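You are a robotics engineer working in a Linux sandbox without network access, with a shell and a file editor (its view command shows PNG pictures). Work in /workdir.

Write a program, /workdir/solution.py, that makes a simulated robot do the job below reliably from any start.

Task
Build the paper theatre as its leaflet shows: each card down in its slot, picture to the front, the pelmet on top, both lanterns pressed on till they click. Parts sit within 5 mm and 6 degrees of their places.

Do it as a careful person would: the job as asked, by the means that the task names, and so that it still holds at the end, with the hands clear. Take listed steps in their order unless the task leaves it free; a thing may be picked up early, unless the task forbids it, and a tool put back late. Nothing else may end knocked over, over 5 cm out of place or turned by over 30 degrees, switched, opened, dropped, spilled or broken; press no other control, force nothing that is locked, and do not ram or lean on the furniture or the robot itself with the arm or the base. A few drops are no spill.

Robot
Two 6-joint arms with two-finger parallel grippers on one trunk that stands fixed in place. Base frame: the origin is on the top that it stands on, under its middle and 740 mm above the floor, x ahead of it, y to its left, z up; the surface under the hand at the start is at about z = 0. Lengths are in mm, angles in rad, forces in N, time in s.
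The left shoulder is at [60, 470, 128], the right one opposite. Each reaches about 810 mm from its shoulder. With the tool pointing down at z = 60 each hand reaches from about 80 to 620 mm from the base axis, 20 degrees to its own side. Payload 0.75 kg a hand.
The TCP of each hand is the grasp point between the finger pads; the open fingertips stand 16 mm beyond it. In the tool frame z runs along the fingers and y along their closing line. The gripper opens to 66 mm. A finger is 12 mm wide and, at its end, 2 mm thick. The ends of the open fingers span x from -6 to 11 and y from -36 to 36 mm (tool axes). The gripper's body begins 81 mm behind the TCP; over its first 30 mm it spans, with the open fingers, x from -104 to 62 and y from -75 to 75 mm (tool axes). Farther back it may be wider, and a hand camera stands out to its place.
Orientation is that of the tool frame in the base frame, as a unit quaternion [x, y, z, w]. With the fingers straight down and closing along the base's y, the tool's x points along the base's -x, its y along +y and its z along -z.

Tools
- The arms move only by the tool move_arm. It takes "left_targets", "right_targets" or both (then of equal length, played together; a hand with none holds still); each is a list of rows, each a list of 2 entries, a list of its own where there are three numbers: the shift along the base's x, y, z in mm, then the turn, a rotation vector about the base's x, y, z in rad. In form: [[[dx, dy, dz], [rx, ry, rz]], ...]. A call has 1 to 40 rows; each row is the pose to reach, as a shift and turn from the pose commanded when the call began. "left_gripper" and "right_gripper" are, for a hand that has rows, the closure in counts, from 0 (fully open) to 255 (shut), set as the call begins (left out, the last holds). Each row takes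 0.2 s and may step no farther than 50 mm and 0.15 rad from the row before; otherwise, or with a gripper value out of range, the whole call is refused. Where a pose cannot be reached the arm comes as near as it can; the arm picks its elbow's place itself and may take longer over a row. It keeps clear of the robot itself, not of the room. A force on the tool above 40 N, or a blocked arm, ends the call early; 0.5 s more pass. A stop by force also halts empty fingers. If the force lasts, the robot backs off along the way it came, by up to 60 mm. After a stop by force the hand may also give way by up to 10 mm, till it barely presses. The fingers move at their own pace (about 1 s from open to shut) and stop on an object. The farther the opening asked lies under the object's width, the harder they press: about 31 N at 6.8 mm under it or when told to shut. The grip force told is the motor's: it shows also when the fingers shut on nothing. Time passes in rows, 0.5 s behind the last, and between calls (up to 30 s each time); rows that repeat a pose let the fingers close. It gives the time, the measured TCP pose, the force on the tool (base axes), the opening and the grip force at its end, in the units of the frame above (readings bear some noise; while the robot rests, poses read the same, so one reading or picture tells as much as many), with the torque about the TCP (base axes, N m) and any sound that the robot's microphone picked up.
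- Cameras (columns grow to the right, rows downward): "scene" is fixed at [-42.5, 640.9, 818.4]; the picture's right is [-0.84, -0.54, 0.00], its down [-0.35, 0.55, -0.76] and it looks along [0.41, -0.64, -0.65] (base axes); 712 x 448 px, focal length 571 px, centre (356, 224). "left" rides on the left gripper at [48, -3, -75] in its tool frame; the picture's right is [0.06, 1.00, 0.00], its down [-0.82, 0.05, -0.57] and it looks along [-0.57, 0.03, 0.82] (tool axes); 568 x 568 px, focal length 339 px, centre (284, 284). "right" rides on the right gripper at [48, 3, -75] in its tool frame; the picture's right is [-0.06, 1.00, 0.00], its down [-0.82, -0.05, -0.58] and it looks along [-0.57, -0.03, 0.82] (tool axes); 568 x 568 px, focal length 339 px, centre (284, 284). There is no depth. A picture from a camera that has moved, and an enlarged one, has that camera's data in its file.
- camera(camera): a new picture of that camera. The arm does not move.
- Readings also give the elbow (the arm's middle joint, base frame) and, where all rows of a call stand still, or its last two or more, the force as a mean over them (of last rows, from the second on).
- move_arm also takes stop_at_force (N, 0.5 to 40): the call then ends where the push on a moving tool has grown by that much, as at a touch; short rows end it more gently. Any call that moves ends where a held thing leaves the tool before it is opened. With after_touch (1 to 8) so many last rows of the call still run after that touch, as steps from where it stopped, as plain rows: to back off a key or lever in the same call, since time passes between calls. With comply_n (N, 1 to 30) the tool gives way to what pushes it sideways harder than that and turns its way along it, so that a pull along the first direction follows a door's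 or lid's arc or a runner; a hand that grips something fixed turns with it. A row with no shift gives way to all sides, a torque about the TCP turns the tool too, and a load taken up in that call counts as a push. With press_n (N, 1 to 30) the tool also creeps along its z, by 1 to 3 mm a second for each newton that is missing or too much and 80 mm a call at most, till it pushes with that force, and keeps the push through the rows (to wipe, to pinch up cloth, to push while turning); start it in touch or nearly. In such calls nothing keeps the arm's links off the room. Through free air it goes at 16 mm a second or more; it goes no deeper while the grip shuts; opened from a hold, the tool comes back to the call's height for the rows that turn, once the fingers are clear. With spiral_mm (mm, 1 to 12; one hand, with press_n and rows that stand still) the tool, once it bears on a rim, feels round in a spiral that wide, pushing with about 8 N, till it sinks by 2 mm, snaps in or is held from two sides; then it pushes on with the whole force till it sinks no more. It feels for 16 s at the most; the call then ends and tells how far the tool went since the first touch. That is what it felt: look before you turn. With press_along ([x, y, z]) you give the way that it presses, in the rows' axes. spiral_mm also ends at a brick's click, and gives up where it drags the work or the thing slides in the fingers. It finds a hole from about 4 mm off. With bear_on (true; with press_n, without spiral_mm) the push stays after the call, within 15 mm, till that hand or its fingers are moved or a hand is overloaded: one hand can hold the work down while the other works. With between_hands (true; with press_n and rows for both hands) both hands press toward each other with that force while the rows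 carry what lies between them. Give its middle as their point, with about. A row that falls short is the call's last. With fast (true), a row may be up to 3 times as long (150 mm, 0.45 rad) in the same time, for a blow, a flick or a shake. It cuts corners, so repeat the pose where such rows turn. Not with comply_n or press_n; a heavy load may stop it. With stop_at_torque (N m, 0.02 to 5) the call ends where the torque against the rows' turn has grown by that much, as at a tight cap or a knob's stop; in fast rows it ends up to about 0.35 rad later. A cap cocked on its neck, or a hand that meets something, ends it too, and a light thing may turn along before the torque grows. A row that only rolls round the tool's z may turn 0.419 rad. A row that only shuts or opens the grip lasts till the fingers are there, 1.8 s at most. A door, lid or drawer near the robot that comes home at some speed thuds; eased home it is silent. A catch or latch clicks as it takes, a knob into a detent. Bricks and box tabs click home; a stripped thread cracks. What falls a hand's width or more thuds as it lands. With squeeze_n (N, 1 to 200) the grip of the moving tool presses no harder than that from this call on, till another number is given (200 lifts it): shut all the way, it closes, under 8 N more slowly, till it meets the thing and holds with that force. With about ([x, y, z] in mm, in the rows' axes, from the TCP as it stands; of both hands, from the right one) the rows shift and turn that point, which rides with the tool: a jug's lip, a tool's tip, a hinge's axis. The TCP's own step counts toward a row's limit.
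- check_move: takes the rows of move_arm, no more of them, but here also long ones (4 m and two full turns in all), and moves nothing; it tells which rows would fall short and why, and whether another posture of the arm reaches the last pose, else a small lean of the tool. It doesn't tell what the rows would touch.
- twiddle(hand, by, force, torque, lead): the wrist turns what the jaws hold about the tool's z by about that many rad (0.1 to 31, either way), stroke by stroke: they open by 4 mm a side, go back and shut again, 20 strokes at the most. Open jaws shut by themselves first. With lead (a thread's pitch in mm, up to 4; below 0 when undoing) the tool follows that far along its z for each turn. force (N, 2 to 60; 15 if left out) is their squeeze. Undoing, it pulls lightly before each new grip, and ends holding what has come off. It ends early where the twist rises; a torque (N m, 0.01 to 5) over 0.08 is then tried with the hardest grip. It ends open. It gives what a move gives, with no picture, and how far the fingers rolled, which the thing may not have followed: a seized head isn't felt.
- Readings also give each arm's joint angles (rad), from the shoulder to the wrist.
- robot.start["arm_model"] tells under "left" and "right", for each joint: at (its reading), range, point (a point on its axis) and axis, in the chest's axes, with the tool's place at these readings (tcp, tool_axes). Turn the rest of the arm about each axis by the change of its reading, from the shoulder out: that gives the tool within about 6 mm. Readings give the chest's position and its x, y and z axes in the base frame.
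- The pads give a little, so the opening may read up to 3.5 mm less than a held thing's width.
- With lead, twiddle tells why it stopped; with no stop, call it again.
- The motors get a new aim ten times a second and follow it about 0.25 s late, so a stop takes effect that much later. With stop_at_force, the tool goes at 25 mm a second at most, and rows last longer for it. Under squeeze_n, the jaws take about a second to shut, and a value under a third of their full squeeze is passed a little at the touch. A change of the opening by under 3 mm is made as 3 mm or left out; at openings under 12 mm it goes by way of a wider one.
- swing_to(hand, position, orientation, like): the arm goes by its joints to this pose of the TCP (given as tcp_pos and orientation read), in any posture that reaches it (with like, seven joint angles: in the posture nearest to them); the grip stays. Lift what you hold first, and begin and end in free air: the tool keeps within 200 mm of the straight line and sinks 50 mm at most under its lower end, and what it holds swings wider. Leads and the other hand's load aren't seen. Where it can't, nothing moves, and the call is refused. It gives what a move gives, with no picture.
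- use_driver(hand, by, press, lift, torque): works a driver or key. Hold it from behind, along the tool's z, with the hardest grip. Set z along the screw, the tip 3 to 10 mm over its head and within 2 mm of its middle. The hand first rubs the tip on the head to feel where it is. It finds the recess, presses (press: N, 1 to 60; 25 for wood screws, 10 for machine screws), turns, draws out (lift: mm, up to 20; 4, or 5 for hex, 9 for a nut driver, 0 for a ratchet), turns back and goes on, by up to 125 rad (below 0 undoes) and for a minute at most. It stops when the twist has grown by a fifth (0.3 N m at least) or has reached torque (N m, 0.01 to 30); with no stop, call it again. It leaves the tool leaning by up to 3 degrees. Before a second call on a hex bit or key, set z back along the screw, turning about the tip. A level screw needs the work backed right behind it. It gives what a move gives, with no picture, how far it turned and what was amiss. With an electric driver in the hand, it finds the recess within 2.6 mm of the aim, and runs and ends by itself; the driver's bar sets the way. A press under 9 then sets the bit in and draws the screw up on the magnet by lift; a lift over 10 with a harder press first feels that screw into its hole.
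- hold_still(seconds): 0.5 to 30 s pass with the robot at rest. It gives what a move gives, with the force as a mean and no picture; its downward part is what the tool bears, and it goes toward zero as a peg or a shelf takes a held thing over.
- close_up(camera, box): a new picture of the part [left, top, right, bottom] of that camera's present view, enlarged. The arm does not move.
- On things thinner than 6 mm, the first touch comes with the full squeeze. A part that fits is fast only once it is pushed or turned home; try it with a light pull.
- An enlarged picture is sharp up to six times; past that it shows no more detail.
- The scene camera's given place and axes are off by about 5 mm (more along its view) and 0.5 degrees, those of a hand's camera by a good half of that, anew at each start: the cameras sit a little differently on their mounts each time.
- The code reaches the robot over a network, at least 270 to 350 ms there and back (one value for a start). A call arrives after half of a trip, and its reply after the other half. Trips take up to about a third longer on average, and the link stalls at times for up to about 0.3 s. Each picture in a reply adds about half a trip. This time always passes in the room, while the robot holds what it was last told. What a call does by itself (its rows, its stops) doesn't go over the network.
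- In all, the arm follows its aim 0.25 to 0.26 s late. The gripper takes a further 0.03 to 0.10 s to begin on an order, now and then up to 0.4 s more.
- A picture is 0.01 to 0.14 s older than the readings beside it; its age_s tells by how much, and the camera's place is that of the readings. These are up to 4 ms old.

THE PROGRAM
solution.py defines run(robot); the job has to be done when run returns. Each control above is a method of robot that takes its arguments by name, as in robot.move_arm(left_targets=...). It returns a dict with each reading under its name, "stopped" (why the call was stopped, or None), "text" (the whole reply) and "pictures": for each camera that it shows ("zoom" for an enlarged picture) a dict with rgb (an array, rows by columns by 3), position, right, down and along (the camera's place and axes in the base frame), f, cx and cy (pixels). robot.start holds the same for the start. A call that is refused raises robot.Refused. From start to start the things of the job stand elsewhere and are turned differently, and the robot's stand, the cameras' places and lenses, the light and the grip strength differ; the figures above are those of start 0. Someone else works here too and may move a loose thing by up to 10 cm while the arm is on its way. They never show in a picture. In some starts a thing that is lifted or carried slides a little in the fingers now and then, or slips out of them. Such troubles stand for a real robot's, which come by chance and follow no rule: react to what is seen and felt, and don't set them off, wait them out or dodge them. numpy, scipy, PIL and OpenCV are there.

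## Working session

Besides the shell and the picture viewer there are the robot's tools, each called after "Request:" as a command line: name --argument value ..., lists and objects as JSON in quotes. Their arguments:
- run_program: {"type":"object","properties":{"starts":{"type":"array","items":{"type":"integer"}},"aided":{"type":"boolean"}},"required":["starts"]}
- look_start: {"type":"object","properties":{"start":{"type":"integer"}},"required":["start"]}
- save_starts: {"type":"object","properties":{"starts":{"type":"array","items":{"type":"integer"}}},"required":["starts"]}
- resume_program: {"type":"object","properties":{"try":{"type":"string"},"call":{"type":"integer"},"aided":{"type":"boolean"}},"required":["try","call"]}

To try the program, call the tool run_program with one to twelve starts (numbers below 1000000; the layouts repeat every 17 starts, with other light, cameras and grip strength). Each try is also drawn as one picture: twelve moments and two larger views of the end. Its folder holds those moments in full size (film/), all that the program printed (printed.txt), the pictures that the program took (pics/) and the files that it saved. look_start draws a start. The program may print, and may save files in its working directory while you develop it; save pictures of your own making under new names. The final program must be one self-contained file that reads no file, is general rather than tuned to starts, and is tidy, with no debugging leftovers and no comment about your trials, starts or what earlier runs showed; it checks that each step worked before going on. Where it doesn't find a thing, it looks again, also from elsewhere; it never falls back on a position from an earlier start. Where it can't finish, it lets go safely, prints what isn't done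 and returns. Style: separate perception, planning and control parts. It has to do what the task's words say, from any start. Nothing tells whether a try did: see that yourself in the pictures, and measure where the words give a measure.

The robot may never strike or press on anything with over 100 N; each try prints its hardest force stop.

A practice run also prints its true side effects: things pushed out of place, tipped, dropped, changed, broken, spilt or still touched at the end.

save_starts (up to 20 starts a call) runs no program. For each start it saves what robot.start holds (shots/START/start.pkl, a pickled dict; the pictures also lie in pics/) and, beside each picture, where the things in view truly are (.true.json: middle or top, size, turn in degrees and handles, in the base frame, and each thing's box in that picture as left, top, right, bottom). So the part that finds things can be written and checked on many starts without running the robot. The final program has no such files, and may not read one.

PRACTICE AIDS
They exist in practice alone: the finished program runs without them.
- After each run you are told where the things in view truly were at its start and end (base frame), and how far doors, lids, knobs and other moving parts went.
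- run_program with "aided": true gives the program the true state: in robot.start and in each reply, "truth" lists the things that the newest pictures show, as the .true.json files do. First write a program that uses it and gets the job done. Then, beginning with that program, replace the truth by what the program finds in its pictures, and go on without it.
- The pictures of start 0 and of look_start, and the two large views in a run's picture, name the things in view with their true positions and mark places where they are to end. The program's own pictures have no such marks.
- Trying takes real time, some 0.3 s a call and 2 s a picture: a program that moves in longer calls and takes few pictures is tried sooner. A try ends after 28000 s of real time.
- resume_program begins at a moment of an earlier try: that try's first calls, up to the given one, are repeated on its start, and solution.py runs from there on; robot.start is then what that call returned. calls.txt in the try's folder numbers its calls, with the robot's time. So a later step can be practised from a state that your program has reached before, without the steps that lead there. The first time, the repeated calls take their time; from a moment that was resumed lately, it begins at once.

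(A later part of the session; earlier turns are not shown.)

View /workdir/view/sheet0.png

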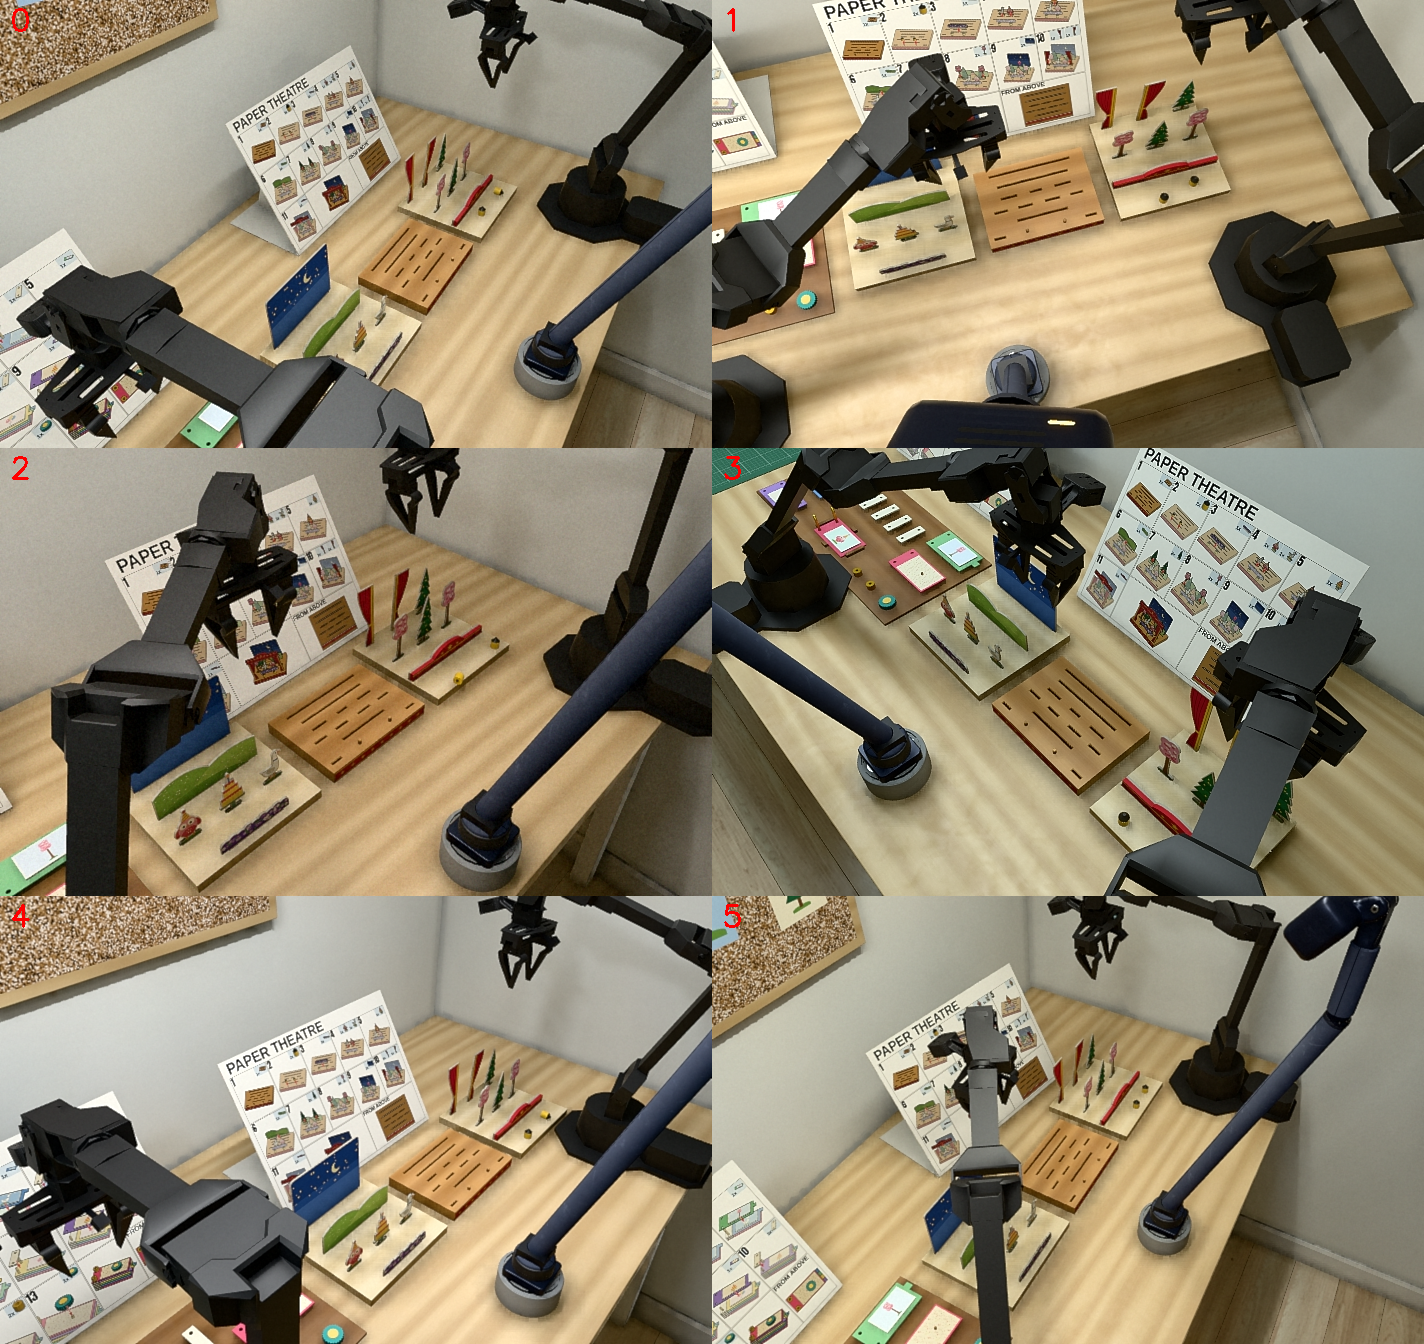

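View /workdir/view/sheet1.png

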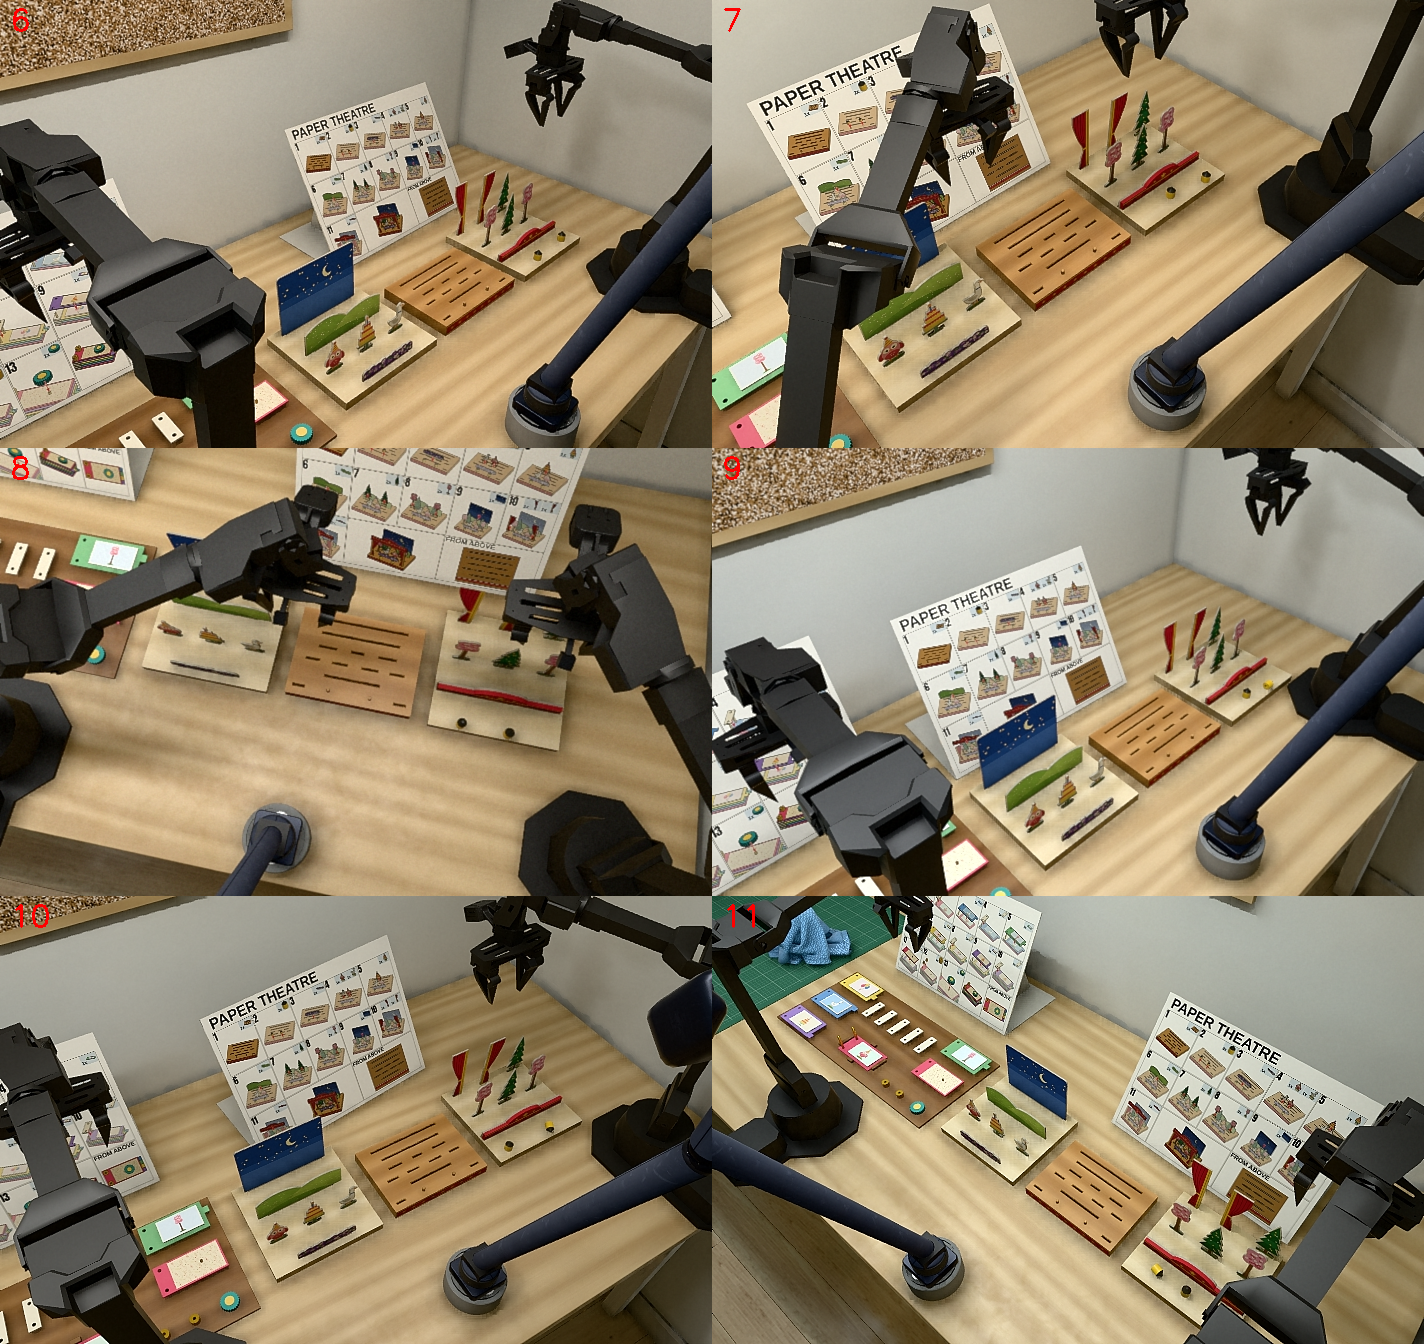

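View /workdir/view/sheet2.png

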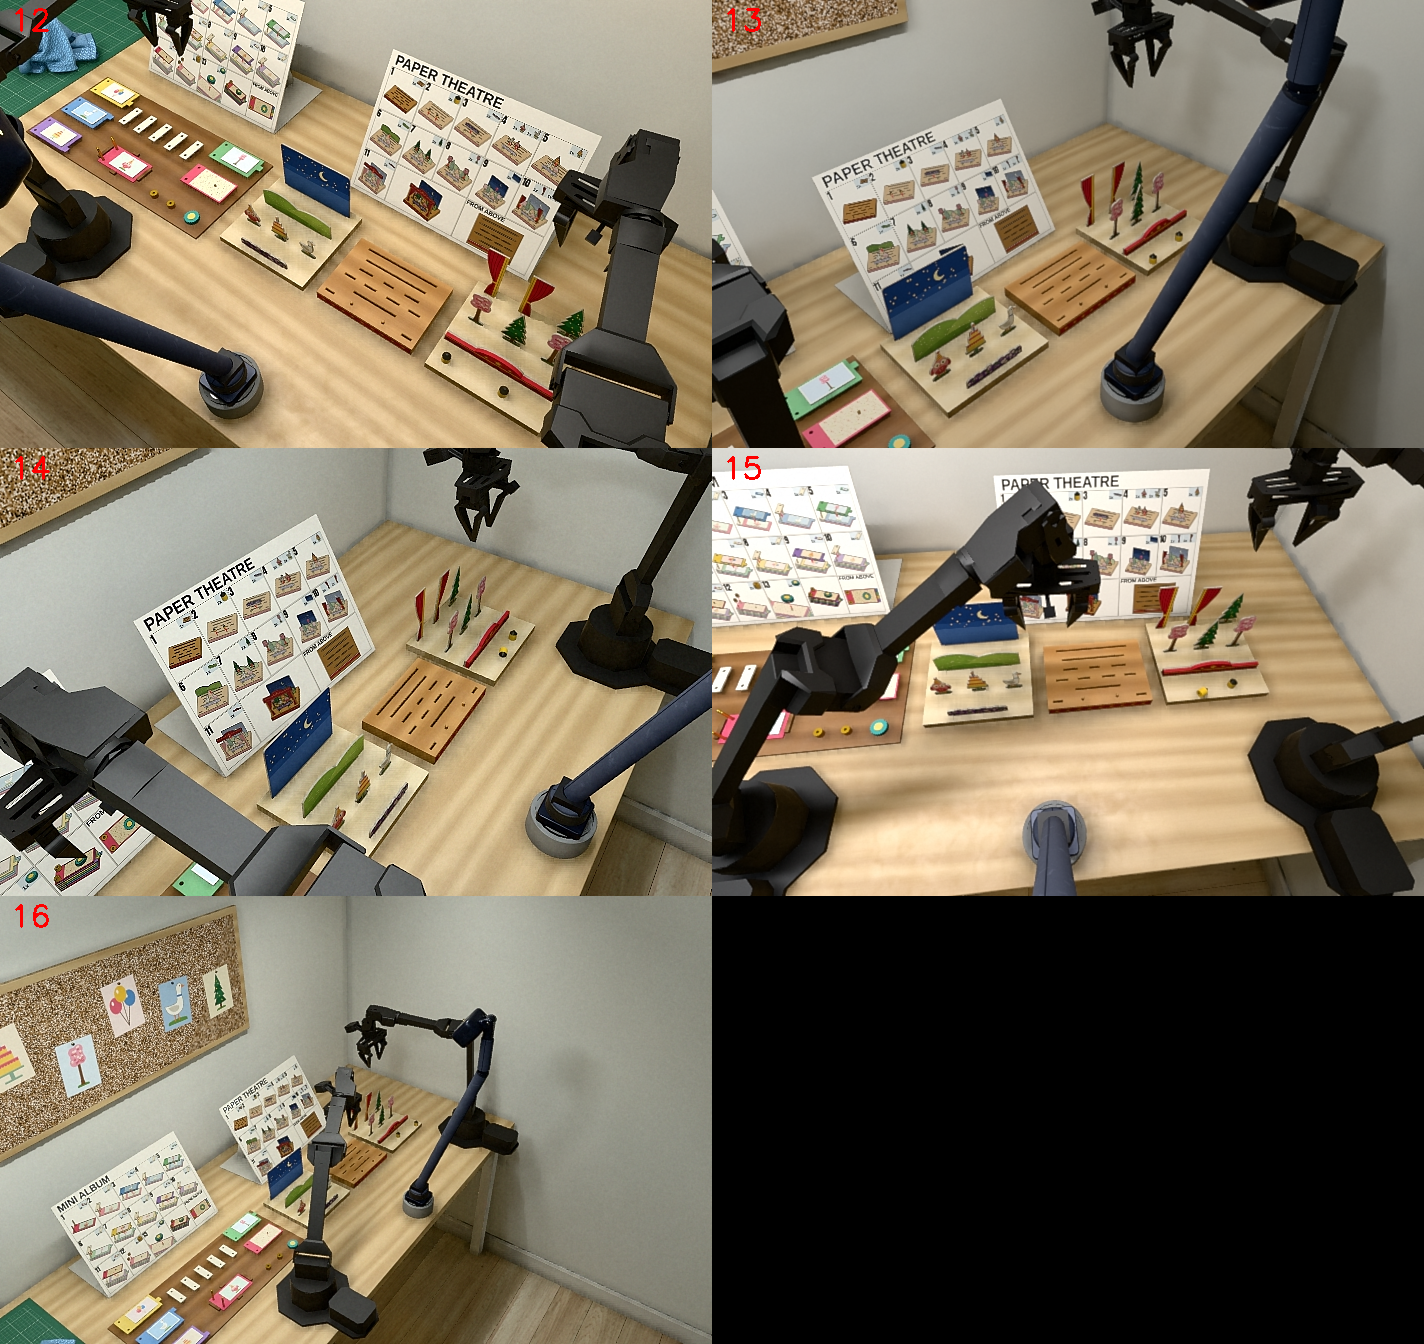

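```bash
cd /workdir && cat > solution.py <<'E'
import numpy as np, cv2, pickle
from scipy.spatial.transform import Rotation as Rot
def run(robot):
    def save(r,name,key='zoom'):
        cv2.imwrite(name+'.png', r['pictures'][key]['rgb'][:,:,::-1])
    r=robot.close_up(camera='scene',box=[350,50,605,260]); save(r,'leaf_all'); print(r['text']); print({k:(v if k!='rgb' else v.shape) for k,v in r['pictures']['zoom'].items()})
    for i,(x,y) in enumerate([(370,70),(450,90),(510,130),(355,120),(430,150),(460,190),(390,170)]):
        r=robot.close_up(camera='scene',box=[x,y,x+110,y+85]); save(r,f'leaf{i}')
    r=robot.close_up(camera='scene',box=[310,235,460,355]); save(r,'stage')
    r=robot.close_up(camera='scene',box=[210,140,370,300]); save(r,'rackL')
    r=robot.close_up(camera='scene',box=[420,240,600,420]); save(r,'rackR')
    r=robot.move_arm(left_targets=[[[0,0,10],[0,0,0]]])
    print(r['text']); print(r.keys(), r['pictures'].keys())
    print(r.get('truth'))
    print([m for m in dir(robot) if not m.startswith('_')])
E
```

```text
(no output)
```

Request:
run_program --starts '[12]' --aided true

```text
start 12: the program ran to its end; ended at 7 s after 12 calls; force stops 0; side effects: none; picture: runs/003_start12/film.png
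truly, at the start (base frame, mm): flower bed card middle [234.0, 128.0, 21.0], turned -90.0 degrees; goose card middle [284.0, 58.0, 37.0], turned -90.0 degrees; owl card middle [284.0, 198.0, 40.0], turned -90.0 degrees; cake card middle [284.0, 128.0, 45.0], turned -90.0 degrees; hills card middle [339.0, 128.0, 37.0], turned -90.0 degrees; night sky card middle [406.0, 128.0, 69.0], turned -90.0 degrees; blossom tree card middle [337.0, -278.0, 57.0], turned -90.0 degrees; blossom tree card middle [341.0, -418.0, 57.0], turned -90.0 degrees; fir tree card middle [337.0, -348.0, 60.0], turned -90.0 degrees; fir tree card middle [402.0, -423.0, 60.0], turned -90.0 degrees; curtain card middle [402.0, -351.0, 71.0], turned -90.0 degrees; curtain card middle [406.0, -265.0, 71.0], turned -90.0 degrees; red pelmet middle [284.0, -348.0, 25.0], turned -90.0 degrees; yellow lantern middle [244.0, -270.0, 27.0], turned -101.0 degrees; yellow lantern middle [244.0, -376.0, 27.0], turned -86.0 degrees; spacer strip middle [362.0, 450.0, 15.0], turned -90.0 degrees
truly, at the end (base frame, mm): flower bed card middle [234.0, 128.0, 21.0], turned -90.0 degrees; goose card middle [284.0, 58.0, 37.0], turned -90.0 degrees; owl card middle [284.0, 198.0, 40.0], turned -90.0 degrees; cake card middle [284.0, 128.0, 45.0], turned -90.0 degrees; hills card middle [339.0, 128.0, 37.0], turned -90.0 degrees; night sky card middle [406.0, 128.0, 69.0], turned -90.0 degrees; blossom tree card middle [337.0, -278.0, 57.0], turned -90.0 degrees; blossom tree card middle [341.0, -418.0, 57.0], turned -90.0 degrees; fir tree card middle [337.0, -348.0, 60.0], turned -90.0 degrees; fir tree card middle [402.0, -423.0, 60.0], turned -90.0 degrees; curtain card middle [402.0, -351.0, 71.0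], turned -90.0 degrees; curtain card middle [406.0, -265.0, 71.0], turned -90.0 degrees; red pelmet middle [284.0, -348.0, 25.0], turned -90.0 degrees; yellow lantern middle [244.0, -270.0, 27.0], turned -101.0 degrees; yellow lantern middle [244.0, -376.0, 27.0], turned -86.0 degrees; spacer strip middle [362.0, 450.0, 15.0], turned -90.0 degrees
on', 'right_contact_force', 'right_moment', 'right_gripper_width', 'right_gripper_force', 'right_joint angles', 'right_elbow', "left joints allow a turn about the tool's z of", 'chest position', 'chest axes', 'truth', 'pictures']) dict_keys([])
[{'name': 'flower bed card', 'centre': [234.0, 128.0, 21.0], 'size': [114.0, 3.0, 33.0], 'yaw': -90.0, 'tilt': 0, 'foot_top_z': [4.0, 37.0]}, {'name': 'goose card', 'centre': [284.0, 58.0, 37.0], 'size': [39.0, 3.0, 65.0], 'yaw': -90.0, 'tilt': 0, 'foot_top_z': [4.0, 70.0]}, {'name': 'owl card', 'centre': [284.0, 198.0, 40.0], 'size': [39.0, 3.0, 72.0], 'yaw': -90.0, 'tilt': 0, 'foot_top_z': [4.0, 76.0]}, {'name': 'cake card', 'centre': [284.0, 128.0, 45.0], 'size': [42.0, 3.0, 82.0], 'yaw': -90.0, 'tilt': 0, 'foot_top_z': [4.0, 86.0]}, {'name': 'hills card', 'centre': [339.0, 128.0, 37.0], 'size': [170.0, 3.0, 67.0], 'yaw': -90.0, 'tilt': 0, 'foot_top_z': [4.0, 71.0]}, {'name': 'night sky card', 'centre': [406.0, 128.0, 69.0], 'size': [168.0, 3.0, 130.0], 'yaw': -90.0, 'tilt': 2, 'foot_top_z': [4.0, 134.0]}, {'name': 'blossom tree card', 'centre': [337.0, -278.0, 57.0], 'size': [38.0, 3.0, 106.0], 'yaw': -90.0, 'tilt': 2, 'foot_top_z': [4.0, 110.0]}, {'name': 'blossom tree card', 'centre': [341.0, -418.0, 57.0], 'size': [38.0, 3.0, 106.0], 'yaw': -90.0, 'tilt': 2, 'foot_top_z': [4.0, 110.0]}, {'name': 'fir tree card', 'centre': [337.0, -348.0, 60.0], 'size': [45.0, 3.0, 112.0], 'yaw':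 -90.0, 'tilt': 2, 'foot_top_z': [4.0, 116.0]}, {'name': 'fir tree card', 'centre': [402.0, -423.0, 60.0], 'size': [45.0, 3.0, 112.0], 'yaw': -90.0, 'tilt': 2, 'foot_top_z': [4.0, 116.0]}, {'name': 'curtain card', 'centre': [402.0, -351.0, 71.0], 'size': [38.0, 3.0, 134.0], 'yaw': -90.0, 'tilt': 2, 'foot_top_z': [4.0, 138.0]}, {'name': 'curtain card', 'centre': [406.0, -265.0, 71.0], 'size': [38.0, 3.0, 134.0], 'yaw': -90.0, 'tilt': 2, 'foot_top_z': [4.0, 138.0]}, {'name': 'red pelmet', 'centre': [284.0, -348.0, 25.0], 'size': [200.0, 11.0, 42.0], 'yaw': -90.0, 'tilt': 0, 'foot_top_z': [4.0, 46.0]}, {'name': 'yellow lantern', 'centre': [244.0, -270.0, 27.0], 'size': [16.0, 16.0, 21.0], 'yaw': -101.0, 'tilt': 0, 'foot_top_z': [16.0, 37.0]}, {'name': 'yellow lantern', 'centre': [244.0, -376.0, 27.0], 'size': [16.0, 16.0, 21.0], 'yaw': -86.0, 'tilt': 0, 'foot_top_z': [16.0, 37.0]}, {'name': 'spacer strip', 'centre': [362.0, 450.0, 15.0], 'size': [20.0, 58.0, 4.0], 'yaw': -90.0, 'tilt': 0, 'foot_top_z': [13.0, 17.0]}]
['Refused', 'start']
```

```bash
cd /workdir && ls -R runs/003_start12 | head -60; head -c 3000 runs/003_start12/printed.txt; cat runs/003_start12/calls.txt
```

```text
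runs/003_start12:
calls.txt
film
film.png
leaf0.png
leaf1.png
leaf2.png
leaf3.png
leaf4.png
leaf5.png
leaf6.png
leaf_all.png
pics
printed.txt
rackL.png
rackR.png
solution.py
stage.png

runs/003_start12/film:
00_0s.png
01_0s.png
02_0s.png
03_5s.png
04_5s.png
05_5s.png
06_5s.png
07_5s.png
08_5s.png
09_7s.png
10_7s.png
11_7s.png

runs/003_start12/pics:
000_left.json
000_left.png
000_right.json
000_right.png
000_scene.json
000_scene.png
001_zoom.json
001_zoom.png
002_zoom.json
002_zoom.png
003_zoom.json
003_zoom.png
004_zoom.json
004_zoom.png
005_zoom.json
005_zoom.png
006_zoom.json
006_zoom.png
007_zoom.json
007_zoom.png
008_zoom.json
008_zoom.png
009_zoom.json
009_zoom.png
010_zoom.json
010_zoom.png
2.13 times; it has an f, cx and cy of its own
{'position': array([-180.1, -381.1,  939.8]), 'right': array([ 0.5738, -0.819 ,  0.    ]), 'down': array([-0.6476, -0.4537, -0.6122]), 'along': array([ 0.5014,  0.3513, -0.7907]), 'f': 1226.8, 'cx': 96.8, 'cy': 371.2, 'age_s': 0.105, 'rgb': (448, 712, 3)}
clock: 7.0
left_tcp_pos: [395.4, 469.8, 277.4]
left_orientation: [0.002, 1.0, 0.0, -0.005]
left_contact_force: [-10.4, 0.3, -10.6]
left_moment: [-0.09, -0.38, -0.03]
left_gripper_width: 65.9
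left_gripper_force: 0.0
left_joint angles: [0.0, -0.061, 0.0, 1.478, 0.0, 1.737, -0.003]
left_elbow: [100.9, 469.7, 431.1]
right_tcp_pos: [385.5, -387.3, 274.0]
right_orientation: [-0.001, 1.0, -0.002, -0.004]
right_contact_force: [1.2, -1.2, 2.0]
right_moment: [0.02, 0.2, 0.02]
right_gripper_width: 65.9
right_gripper_force: 0.0
right_joint angles: [0.251, -0.061, 0.0, 1.491, -0.002, 1.724, 0.248]
right_elbow: [99.9, -460.1, 431.1]
left joints allow a turn about the tool's z of: [2.967, -2.967]
chest position: [0.0, 0.0, 127.9]
chest axes: [[1.0, 0.0, 0.0], [0.0, 1.0, 0.0], [0.0, 0.0, 1.0]]
dict_keys(['stopped', 'text', 'clock', 'left_tcp_pos', 'left_orientation', 'left_contact_force', 'left_moment', 'left_gripper_width', 'left_gripper_force', 'left_joint angles', 'left_elbow', 'right_tcp_pos', 'right_orientation', 'right_contact_force', 'right_moment', 'right_gripper_width', 'right_gripper_force', 'right_joint angles', 'right_elbow', "left joints allow a turn about the tool's z of", 'chest position', 'chest axes', 'truth', 'pictures']) dict_keys([])
[{'name': 'flower bed card', 'centre': [234.0, 128.0, 21.0], 'size': [114.0, 3.0, 33.0], 'yaw': -90.0, 'tilt': 0, 'foot_top_z': [4.0, 37.0]}, {'name': 'goose card', 'centre': [284.0, 58.0, 37.0], 'size': [39.0, 3.0, 65.0], 'yaw': -90.0, 'tilt': 0, 'foot_top_z': [4.0, 70.0]}, {'name': 'owl card', 'centre': [284.0, 198.0, 40.0], 'size': [39.0, 3.0, 72.0], 'yaw': -90.0, 'tilt': 0, 'foot_top_z': [4.0, 76.0]}, {'name': 'cake card', 'centre': [284.0, 128.0, 45.0], 'size': [42.0, 3.0, 82.0], 'yaw': -90.0, 'tilt': 0, 'foot_top_z': [4.0, 86.0]}, {'name': 'hills card', 'centre': [339.0, 128.0, 37.0], 'size': [170.0, 3.0, 67.0], 'yaw': -90.0, 'tilt': 0, 'foot_top_z': [4.0, 71.0]}, {'name': 'night sky card', 'centre': [406.0, 128.0, 69.0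], 'size': [168.0, 3.0, 130.0], 'yaw': -90.0, 'tilt': 2, 'foot_top_z': [4.0, 134.0]}, {'name': 'blossom tree card', 'centre': [337.0, -278.0, 57.0], 'size': [38.0, 3.0, 106.0], 'yaw': -90.0, 'tilt': 2, 'foot_top_z': [4.0, 110.0]}, {'name': 'blossom tree card', 'centre': [341.0, -418.0, 57.0], 'size': [38.0, 3.0, 106.0], 'yaw': -90.0, 'tilt': 2, 'foot_top_z': [4.0, 110.0]}, {'name': 'fir tree card', 'centre': [337.0, -348.0, 60.0], 'size': [45.0, 3.0, 112.0], 'yaw': -90.0, 'tilt': 2, 'foot_top_z': [4.0, 116.0]}, {'name': 'fir tree card', 'centre': [402.0, -423.0, 60.0], 'size': [45.0, 3.0, 112.0], 'yaw': -90.0, 'tilt': 2, 'foot_top_z': [4.0, 116.0]}, {'name': 'curtain card', 'centre': [402.0, -3511 0.2 s close_up
2 0.8 s close_up
3 1.3 s close_up
4 1.8 s close_up
5 2.4 s close_up
6 3.0 s close_up
7 3.5 s close_up
8 4.1 s close_up
9 4.6 s close_up
10 5.2 s close_up
11 5.7 s close_up
12 7.0 s move_arm
```

View /workdir/runs/003_start12/leaf_all.png

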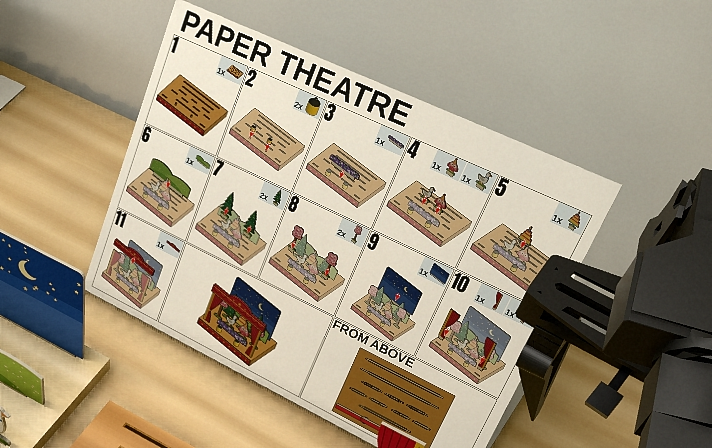

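```bash
cd /workdir && cat > dev/tile.py <<'E'
import sys, cv2, numpy as np
def tile(paths,out,cols=2,scale=1.0,label=True):
    ims=[cv2.imread(p) if isinstance(p,str) else p for p in paths]
    if scale!=1: ims=[cv2.resize(i,None,fx=scale,fy=scale,interpolation=cv2.INTER_AREA if scale<1 else cv2.INTER_CUBIC) for i in ims]
    h=max(i.shape[0] for i in ims); w=max(i.shape[1] for i in ims)
    rows=(len(ims)+cols-1)//cols
    o=np.zeros((rows*h,cols*w,3),np.uint8)
    for k,i in enumerate(ims):
        o[k//cols*h:k//cols*h+i.shape[0],k%cols*w:k%cols*w+i.shape[1]]=i
        if label and isinstance(paths[k],str): cv2.putText(o,paths[k].split('/')[-1][:-4],(k%cols*w+4,k//cols*h+14),0,0.45,(0,0,255),1)
    cv2.imwrite(out,o)
if __name__=='__main__':
    tile(sys.argv[4:],sys.argv[1],int(sys.argv[2]),float(sys.argv[3]))
E
R=runs/003_start12; python3 dev/tile.py view/a.png 2 1 $R/leaf{0,1,2,3,4,5}.png;  python3 dev/tile.py view/b.png 2 1 $R/leaf6.png $R/stage.png $R/rackL.png $R/rackR.png
```

```text
(no output)
```

View /workdir/view/a.png

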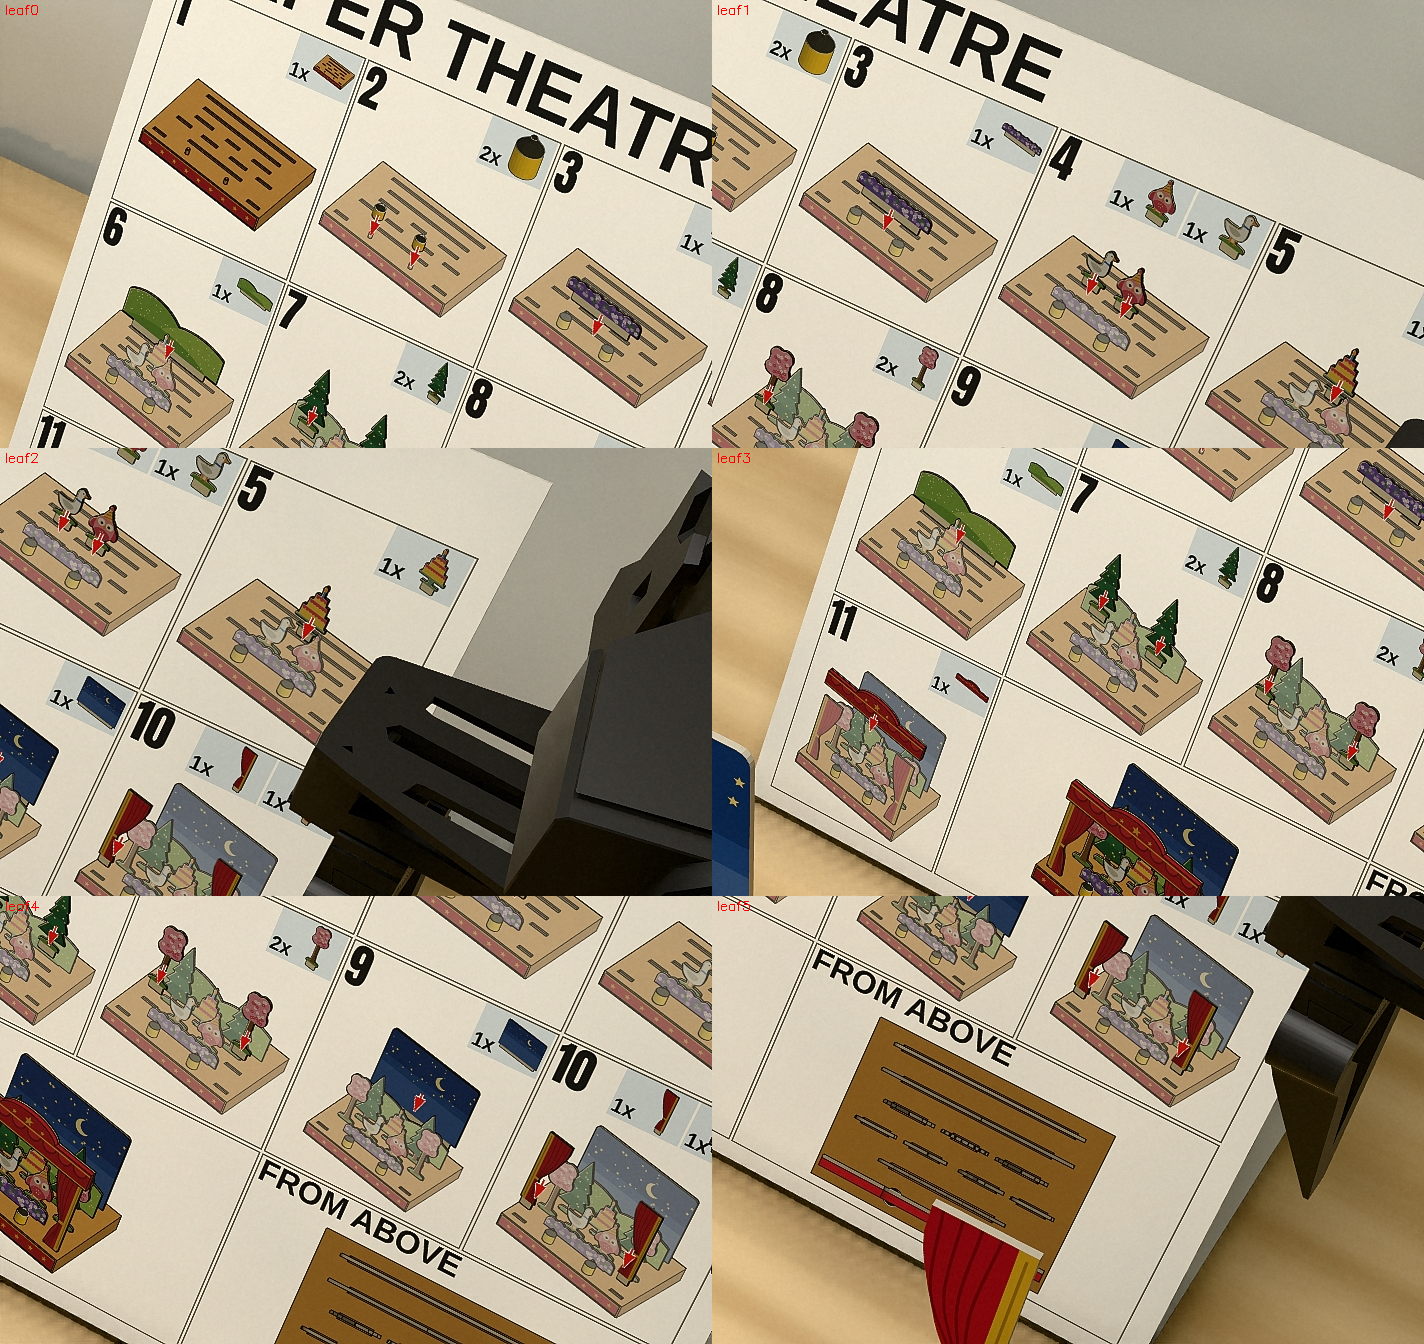

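View /workdir/view/b.png

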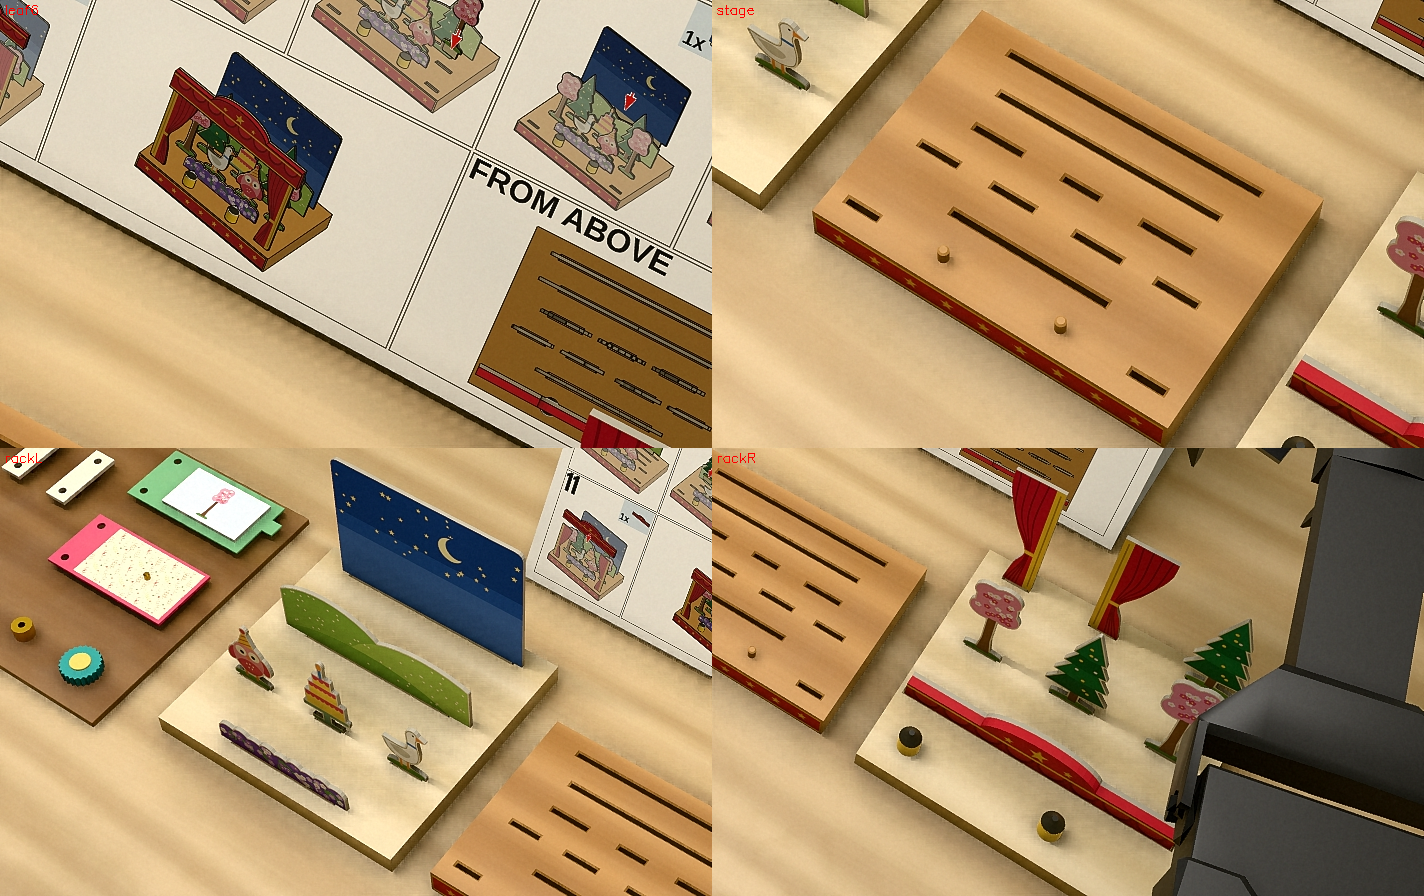

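View /workdir/runs/003_start12/film.png

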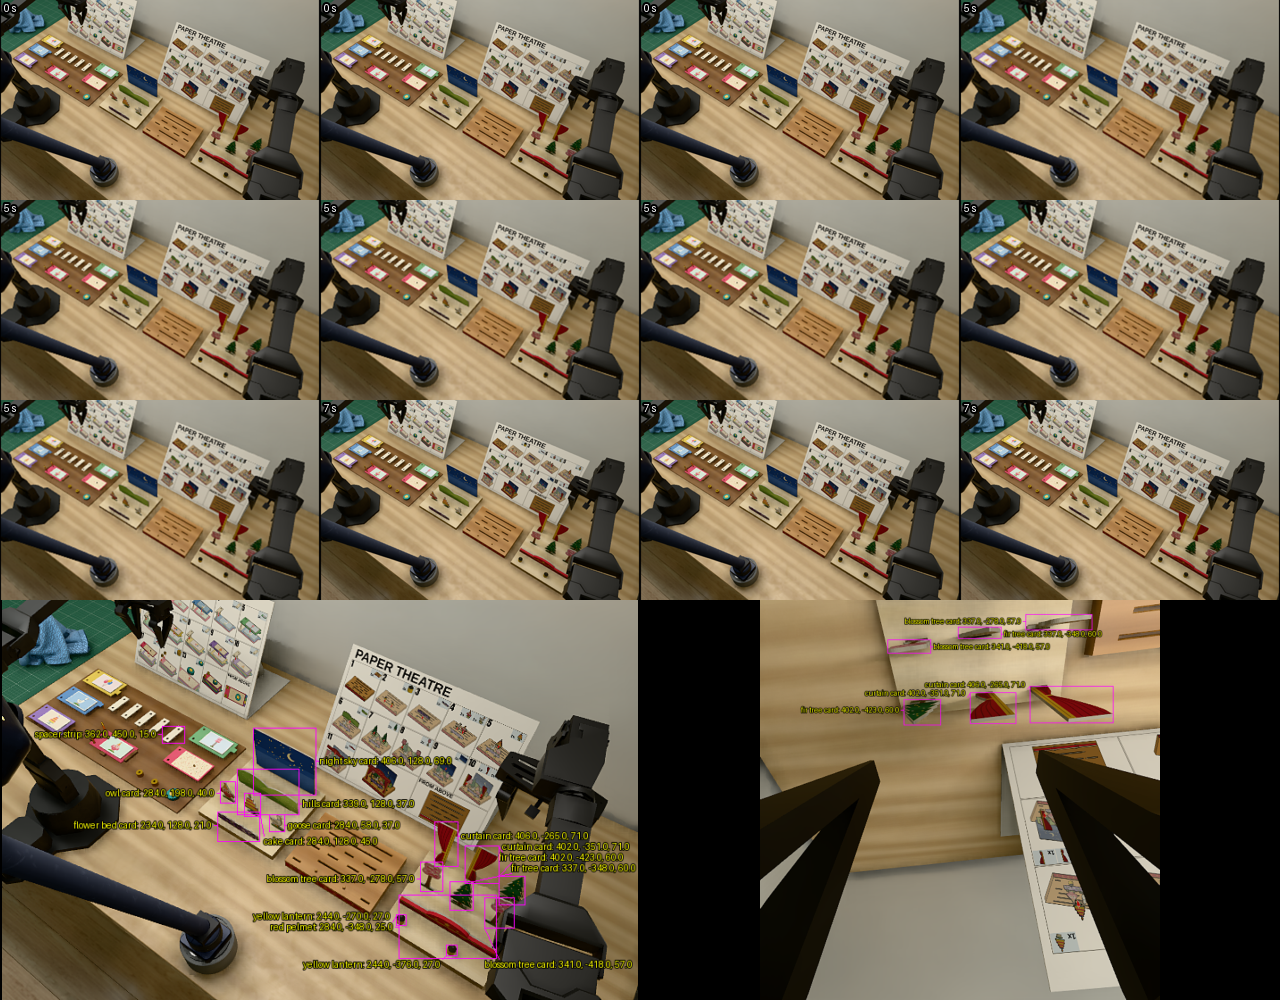

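```bash
cd /workdir && cat > dev/xbase.py <<'E'
import numpy as np, cv2, pickle, time
from scipy.spatial.transform import Rotation as Rot
def rv(v): return Rot.from_rotvec(v).as_matrix()
def tool(side,tilt=0.0,pitch=0.0):
    """side: direction of tool x in the base xy plane (deg); tilt about base x (deg), pitch about base y"""
    a=np.radians(side); x=np.array([np.cos(a),np.sin(a),0]); z=np.array([0,0,-1.]); y=np.cross(z,x)
    return rv([0,np.radians(pitch),0])@rv([np.radians(tilt),0,0])@np.c_[x,y,z]
class X:
    def __init__(s,robot):
        s.r=robot; s.last=robot.start; s.log=[]; s.n=0
    def call(s,name,tag='',**k):
        t=time.time()
        r=getattr(s.r,name)(**k)
        if 'left_tcp_pos' in r: s.last=r
        s.log.append(dict(name=name,tag=tag,k=k,r={a:b for a,b in r.items() if a!='text' or 'left_tcp_pos' not in r or r.get('stopped')},last={a:b for a,b in s.last.items() if a not in('pictures','text')},text=r['text'],dt=time.time()-t))
        return r
    def pose(s,h): return np.array(s.last[h+'_tcp_pos']),Rot.from_quat(s.last[h+'_orientation']).as_matrix()
    def rel(s,h,d,w=(0,0,0),hold=0,step=40,tag='',**k):
        d=np.array(d,float); w=np.array(w,float)
        n=max(1,int(np.ceil(np.linalg.norm(d)/step)),int(np.ceil(np.linalg.norm(w)/0.12)))
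        rows=[[(d*i/n).tolist(),(w*i/n).tolist()] for i in range(1,n+1)]
        rows+=[rows[-1]]*hold
        return s.call('move_arm',tag,**{h+'_targets':rows},**k)
    def to(s,h,p,R=None,hold=1,it=1,**k):
        for _ in range(it):
            p0,R0=s.pose(h)
            w=Rot.from_matrix(R@R0.T).as_rotvec() if R is not None else np.zeros(3)
            r=s.rel(h,np.array(p)-p0,w,hold,**k)
        return r
    def cam(s,c,tag=''): return s.call('camera',tag,camera=c)['pictures'][c]
    def zoom(s,c,box,tag=''): return s.call('close_up',tag,camera=c,box=[int(v) for v in box])['pictures']['zoom']
    def save(s): pickle.dump(s.log,open('log.pkl','wb'))
def proj(p,P):
    d=np.asarray(P,float)-p['position']
    return np.stack([p['cx']+p['f']*(d@p['right'])/(d@p['along']),p['cy']+p['f']*(d@p['down'])/(d@p['along'])],-1)
E
cat > dev/e1.py <<'E'
def run(robot):
    x=X(robot)
    try: body(x)
    finally: x.save()
def body(x):
    h='right'
    S=np.array([299,-110,20.])
    x.to(h,[330,-380,260],tool(180))
    # camera straight above the stage: tool pitched
    R=tool(180,0,34.8)
    x.to(h,[290,-110,200],R,it=2)
    x.cam(h,'top')
    x.to(h,[290,-110,130],R,it=2)
    p=x.cam(h,'top')
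    for b in ([0,0,284,284],[284,0,568,284],[0,284,284,568],[284,284,568,568]): x.zoom(h,b,'topq')
    x.to(h,[330,-110,130],R,it=2)
    p=x.cam(h,'top')
    x.to(h,[299,-110,200],tool(180),it=1)
    x.cam(h,'v180')
    x.to(h,[299,-110,150],tool(-90),it=2)
    x.cam(h,'v-90'); x.cam('scene')
    x.to(h,[299,-110,90],tool(-90),it=2)
    x.cam(h,'v-90')
    for ax in range(3):
        for d in [1,1,1,1,1,1,1,1,-1,-1,-1,-1,-1,-1,-1,-1,-1,-1,-1,-1,2,2]:
            v=np.zeros(3); v[ax]=d
            r=x.rel(h,v,hold=1,tag='small')
            print(ax,d,r['right_tcp_pos'],np.round(Rot.from_quat(r['right_orientation']).as_euler('xyz',degrees=True),1),r['right_contact_force'])
        x.cam(h,'small')
    x.to(h,[299,-110,200],tool(-90),right_gripper=255)
    x.cam(h,'shut')
    print(x.last['text'])
    print([(l['name'],round(l['dt'],2)) for l in x.log][:30])
E
cat dev/xbase.py dev/e1.py > solution.py
```

```text
(no output)
```

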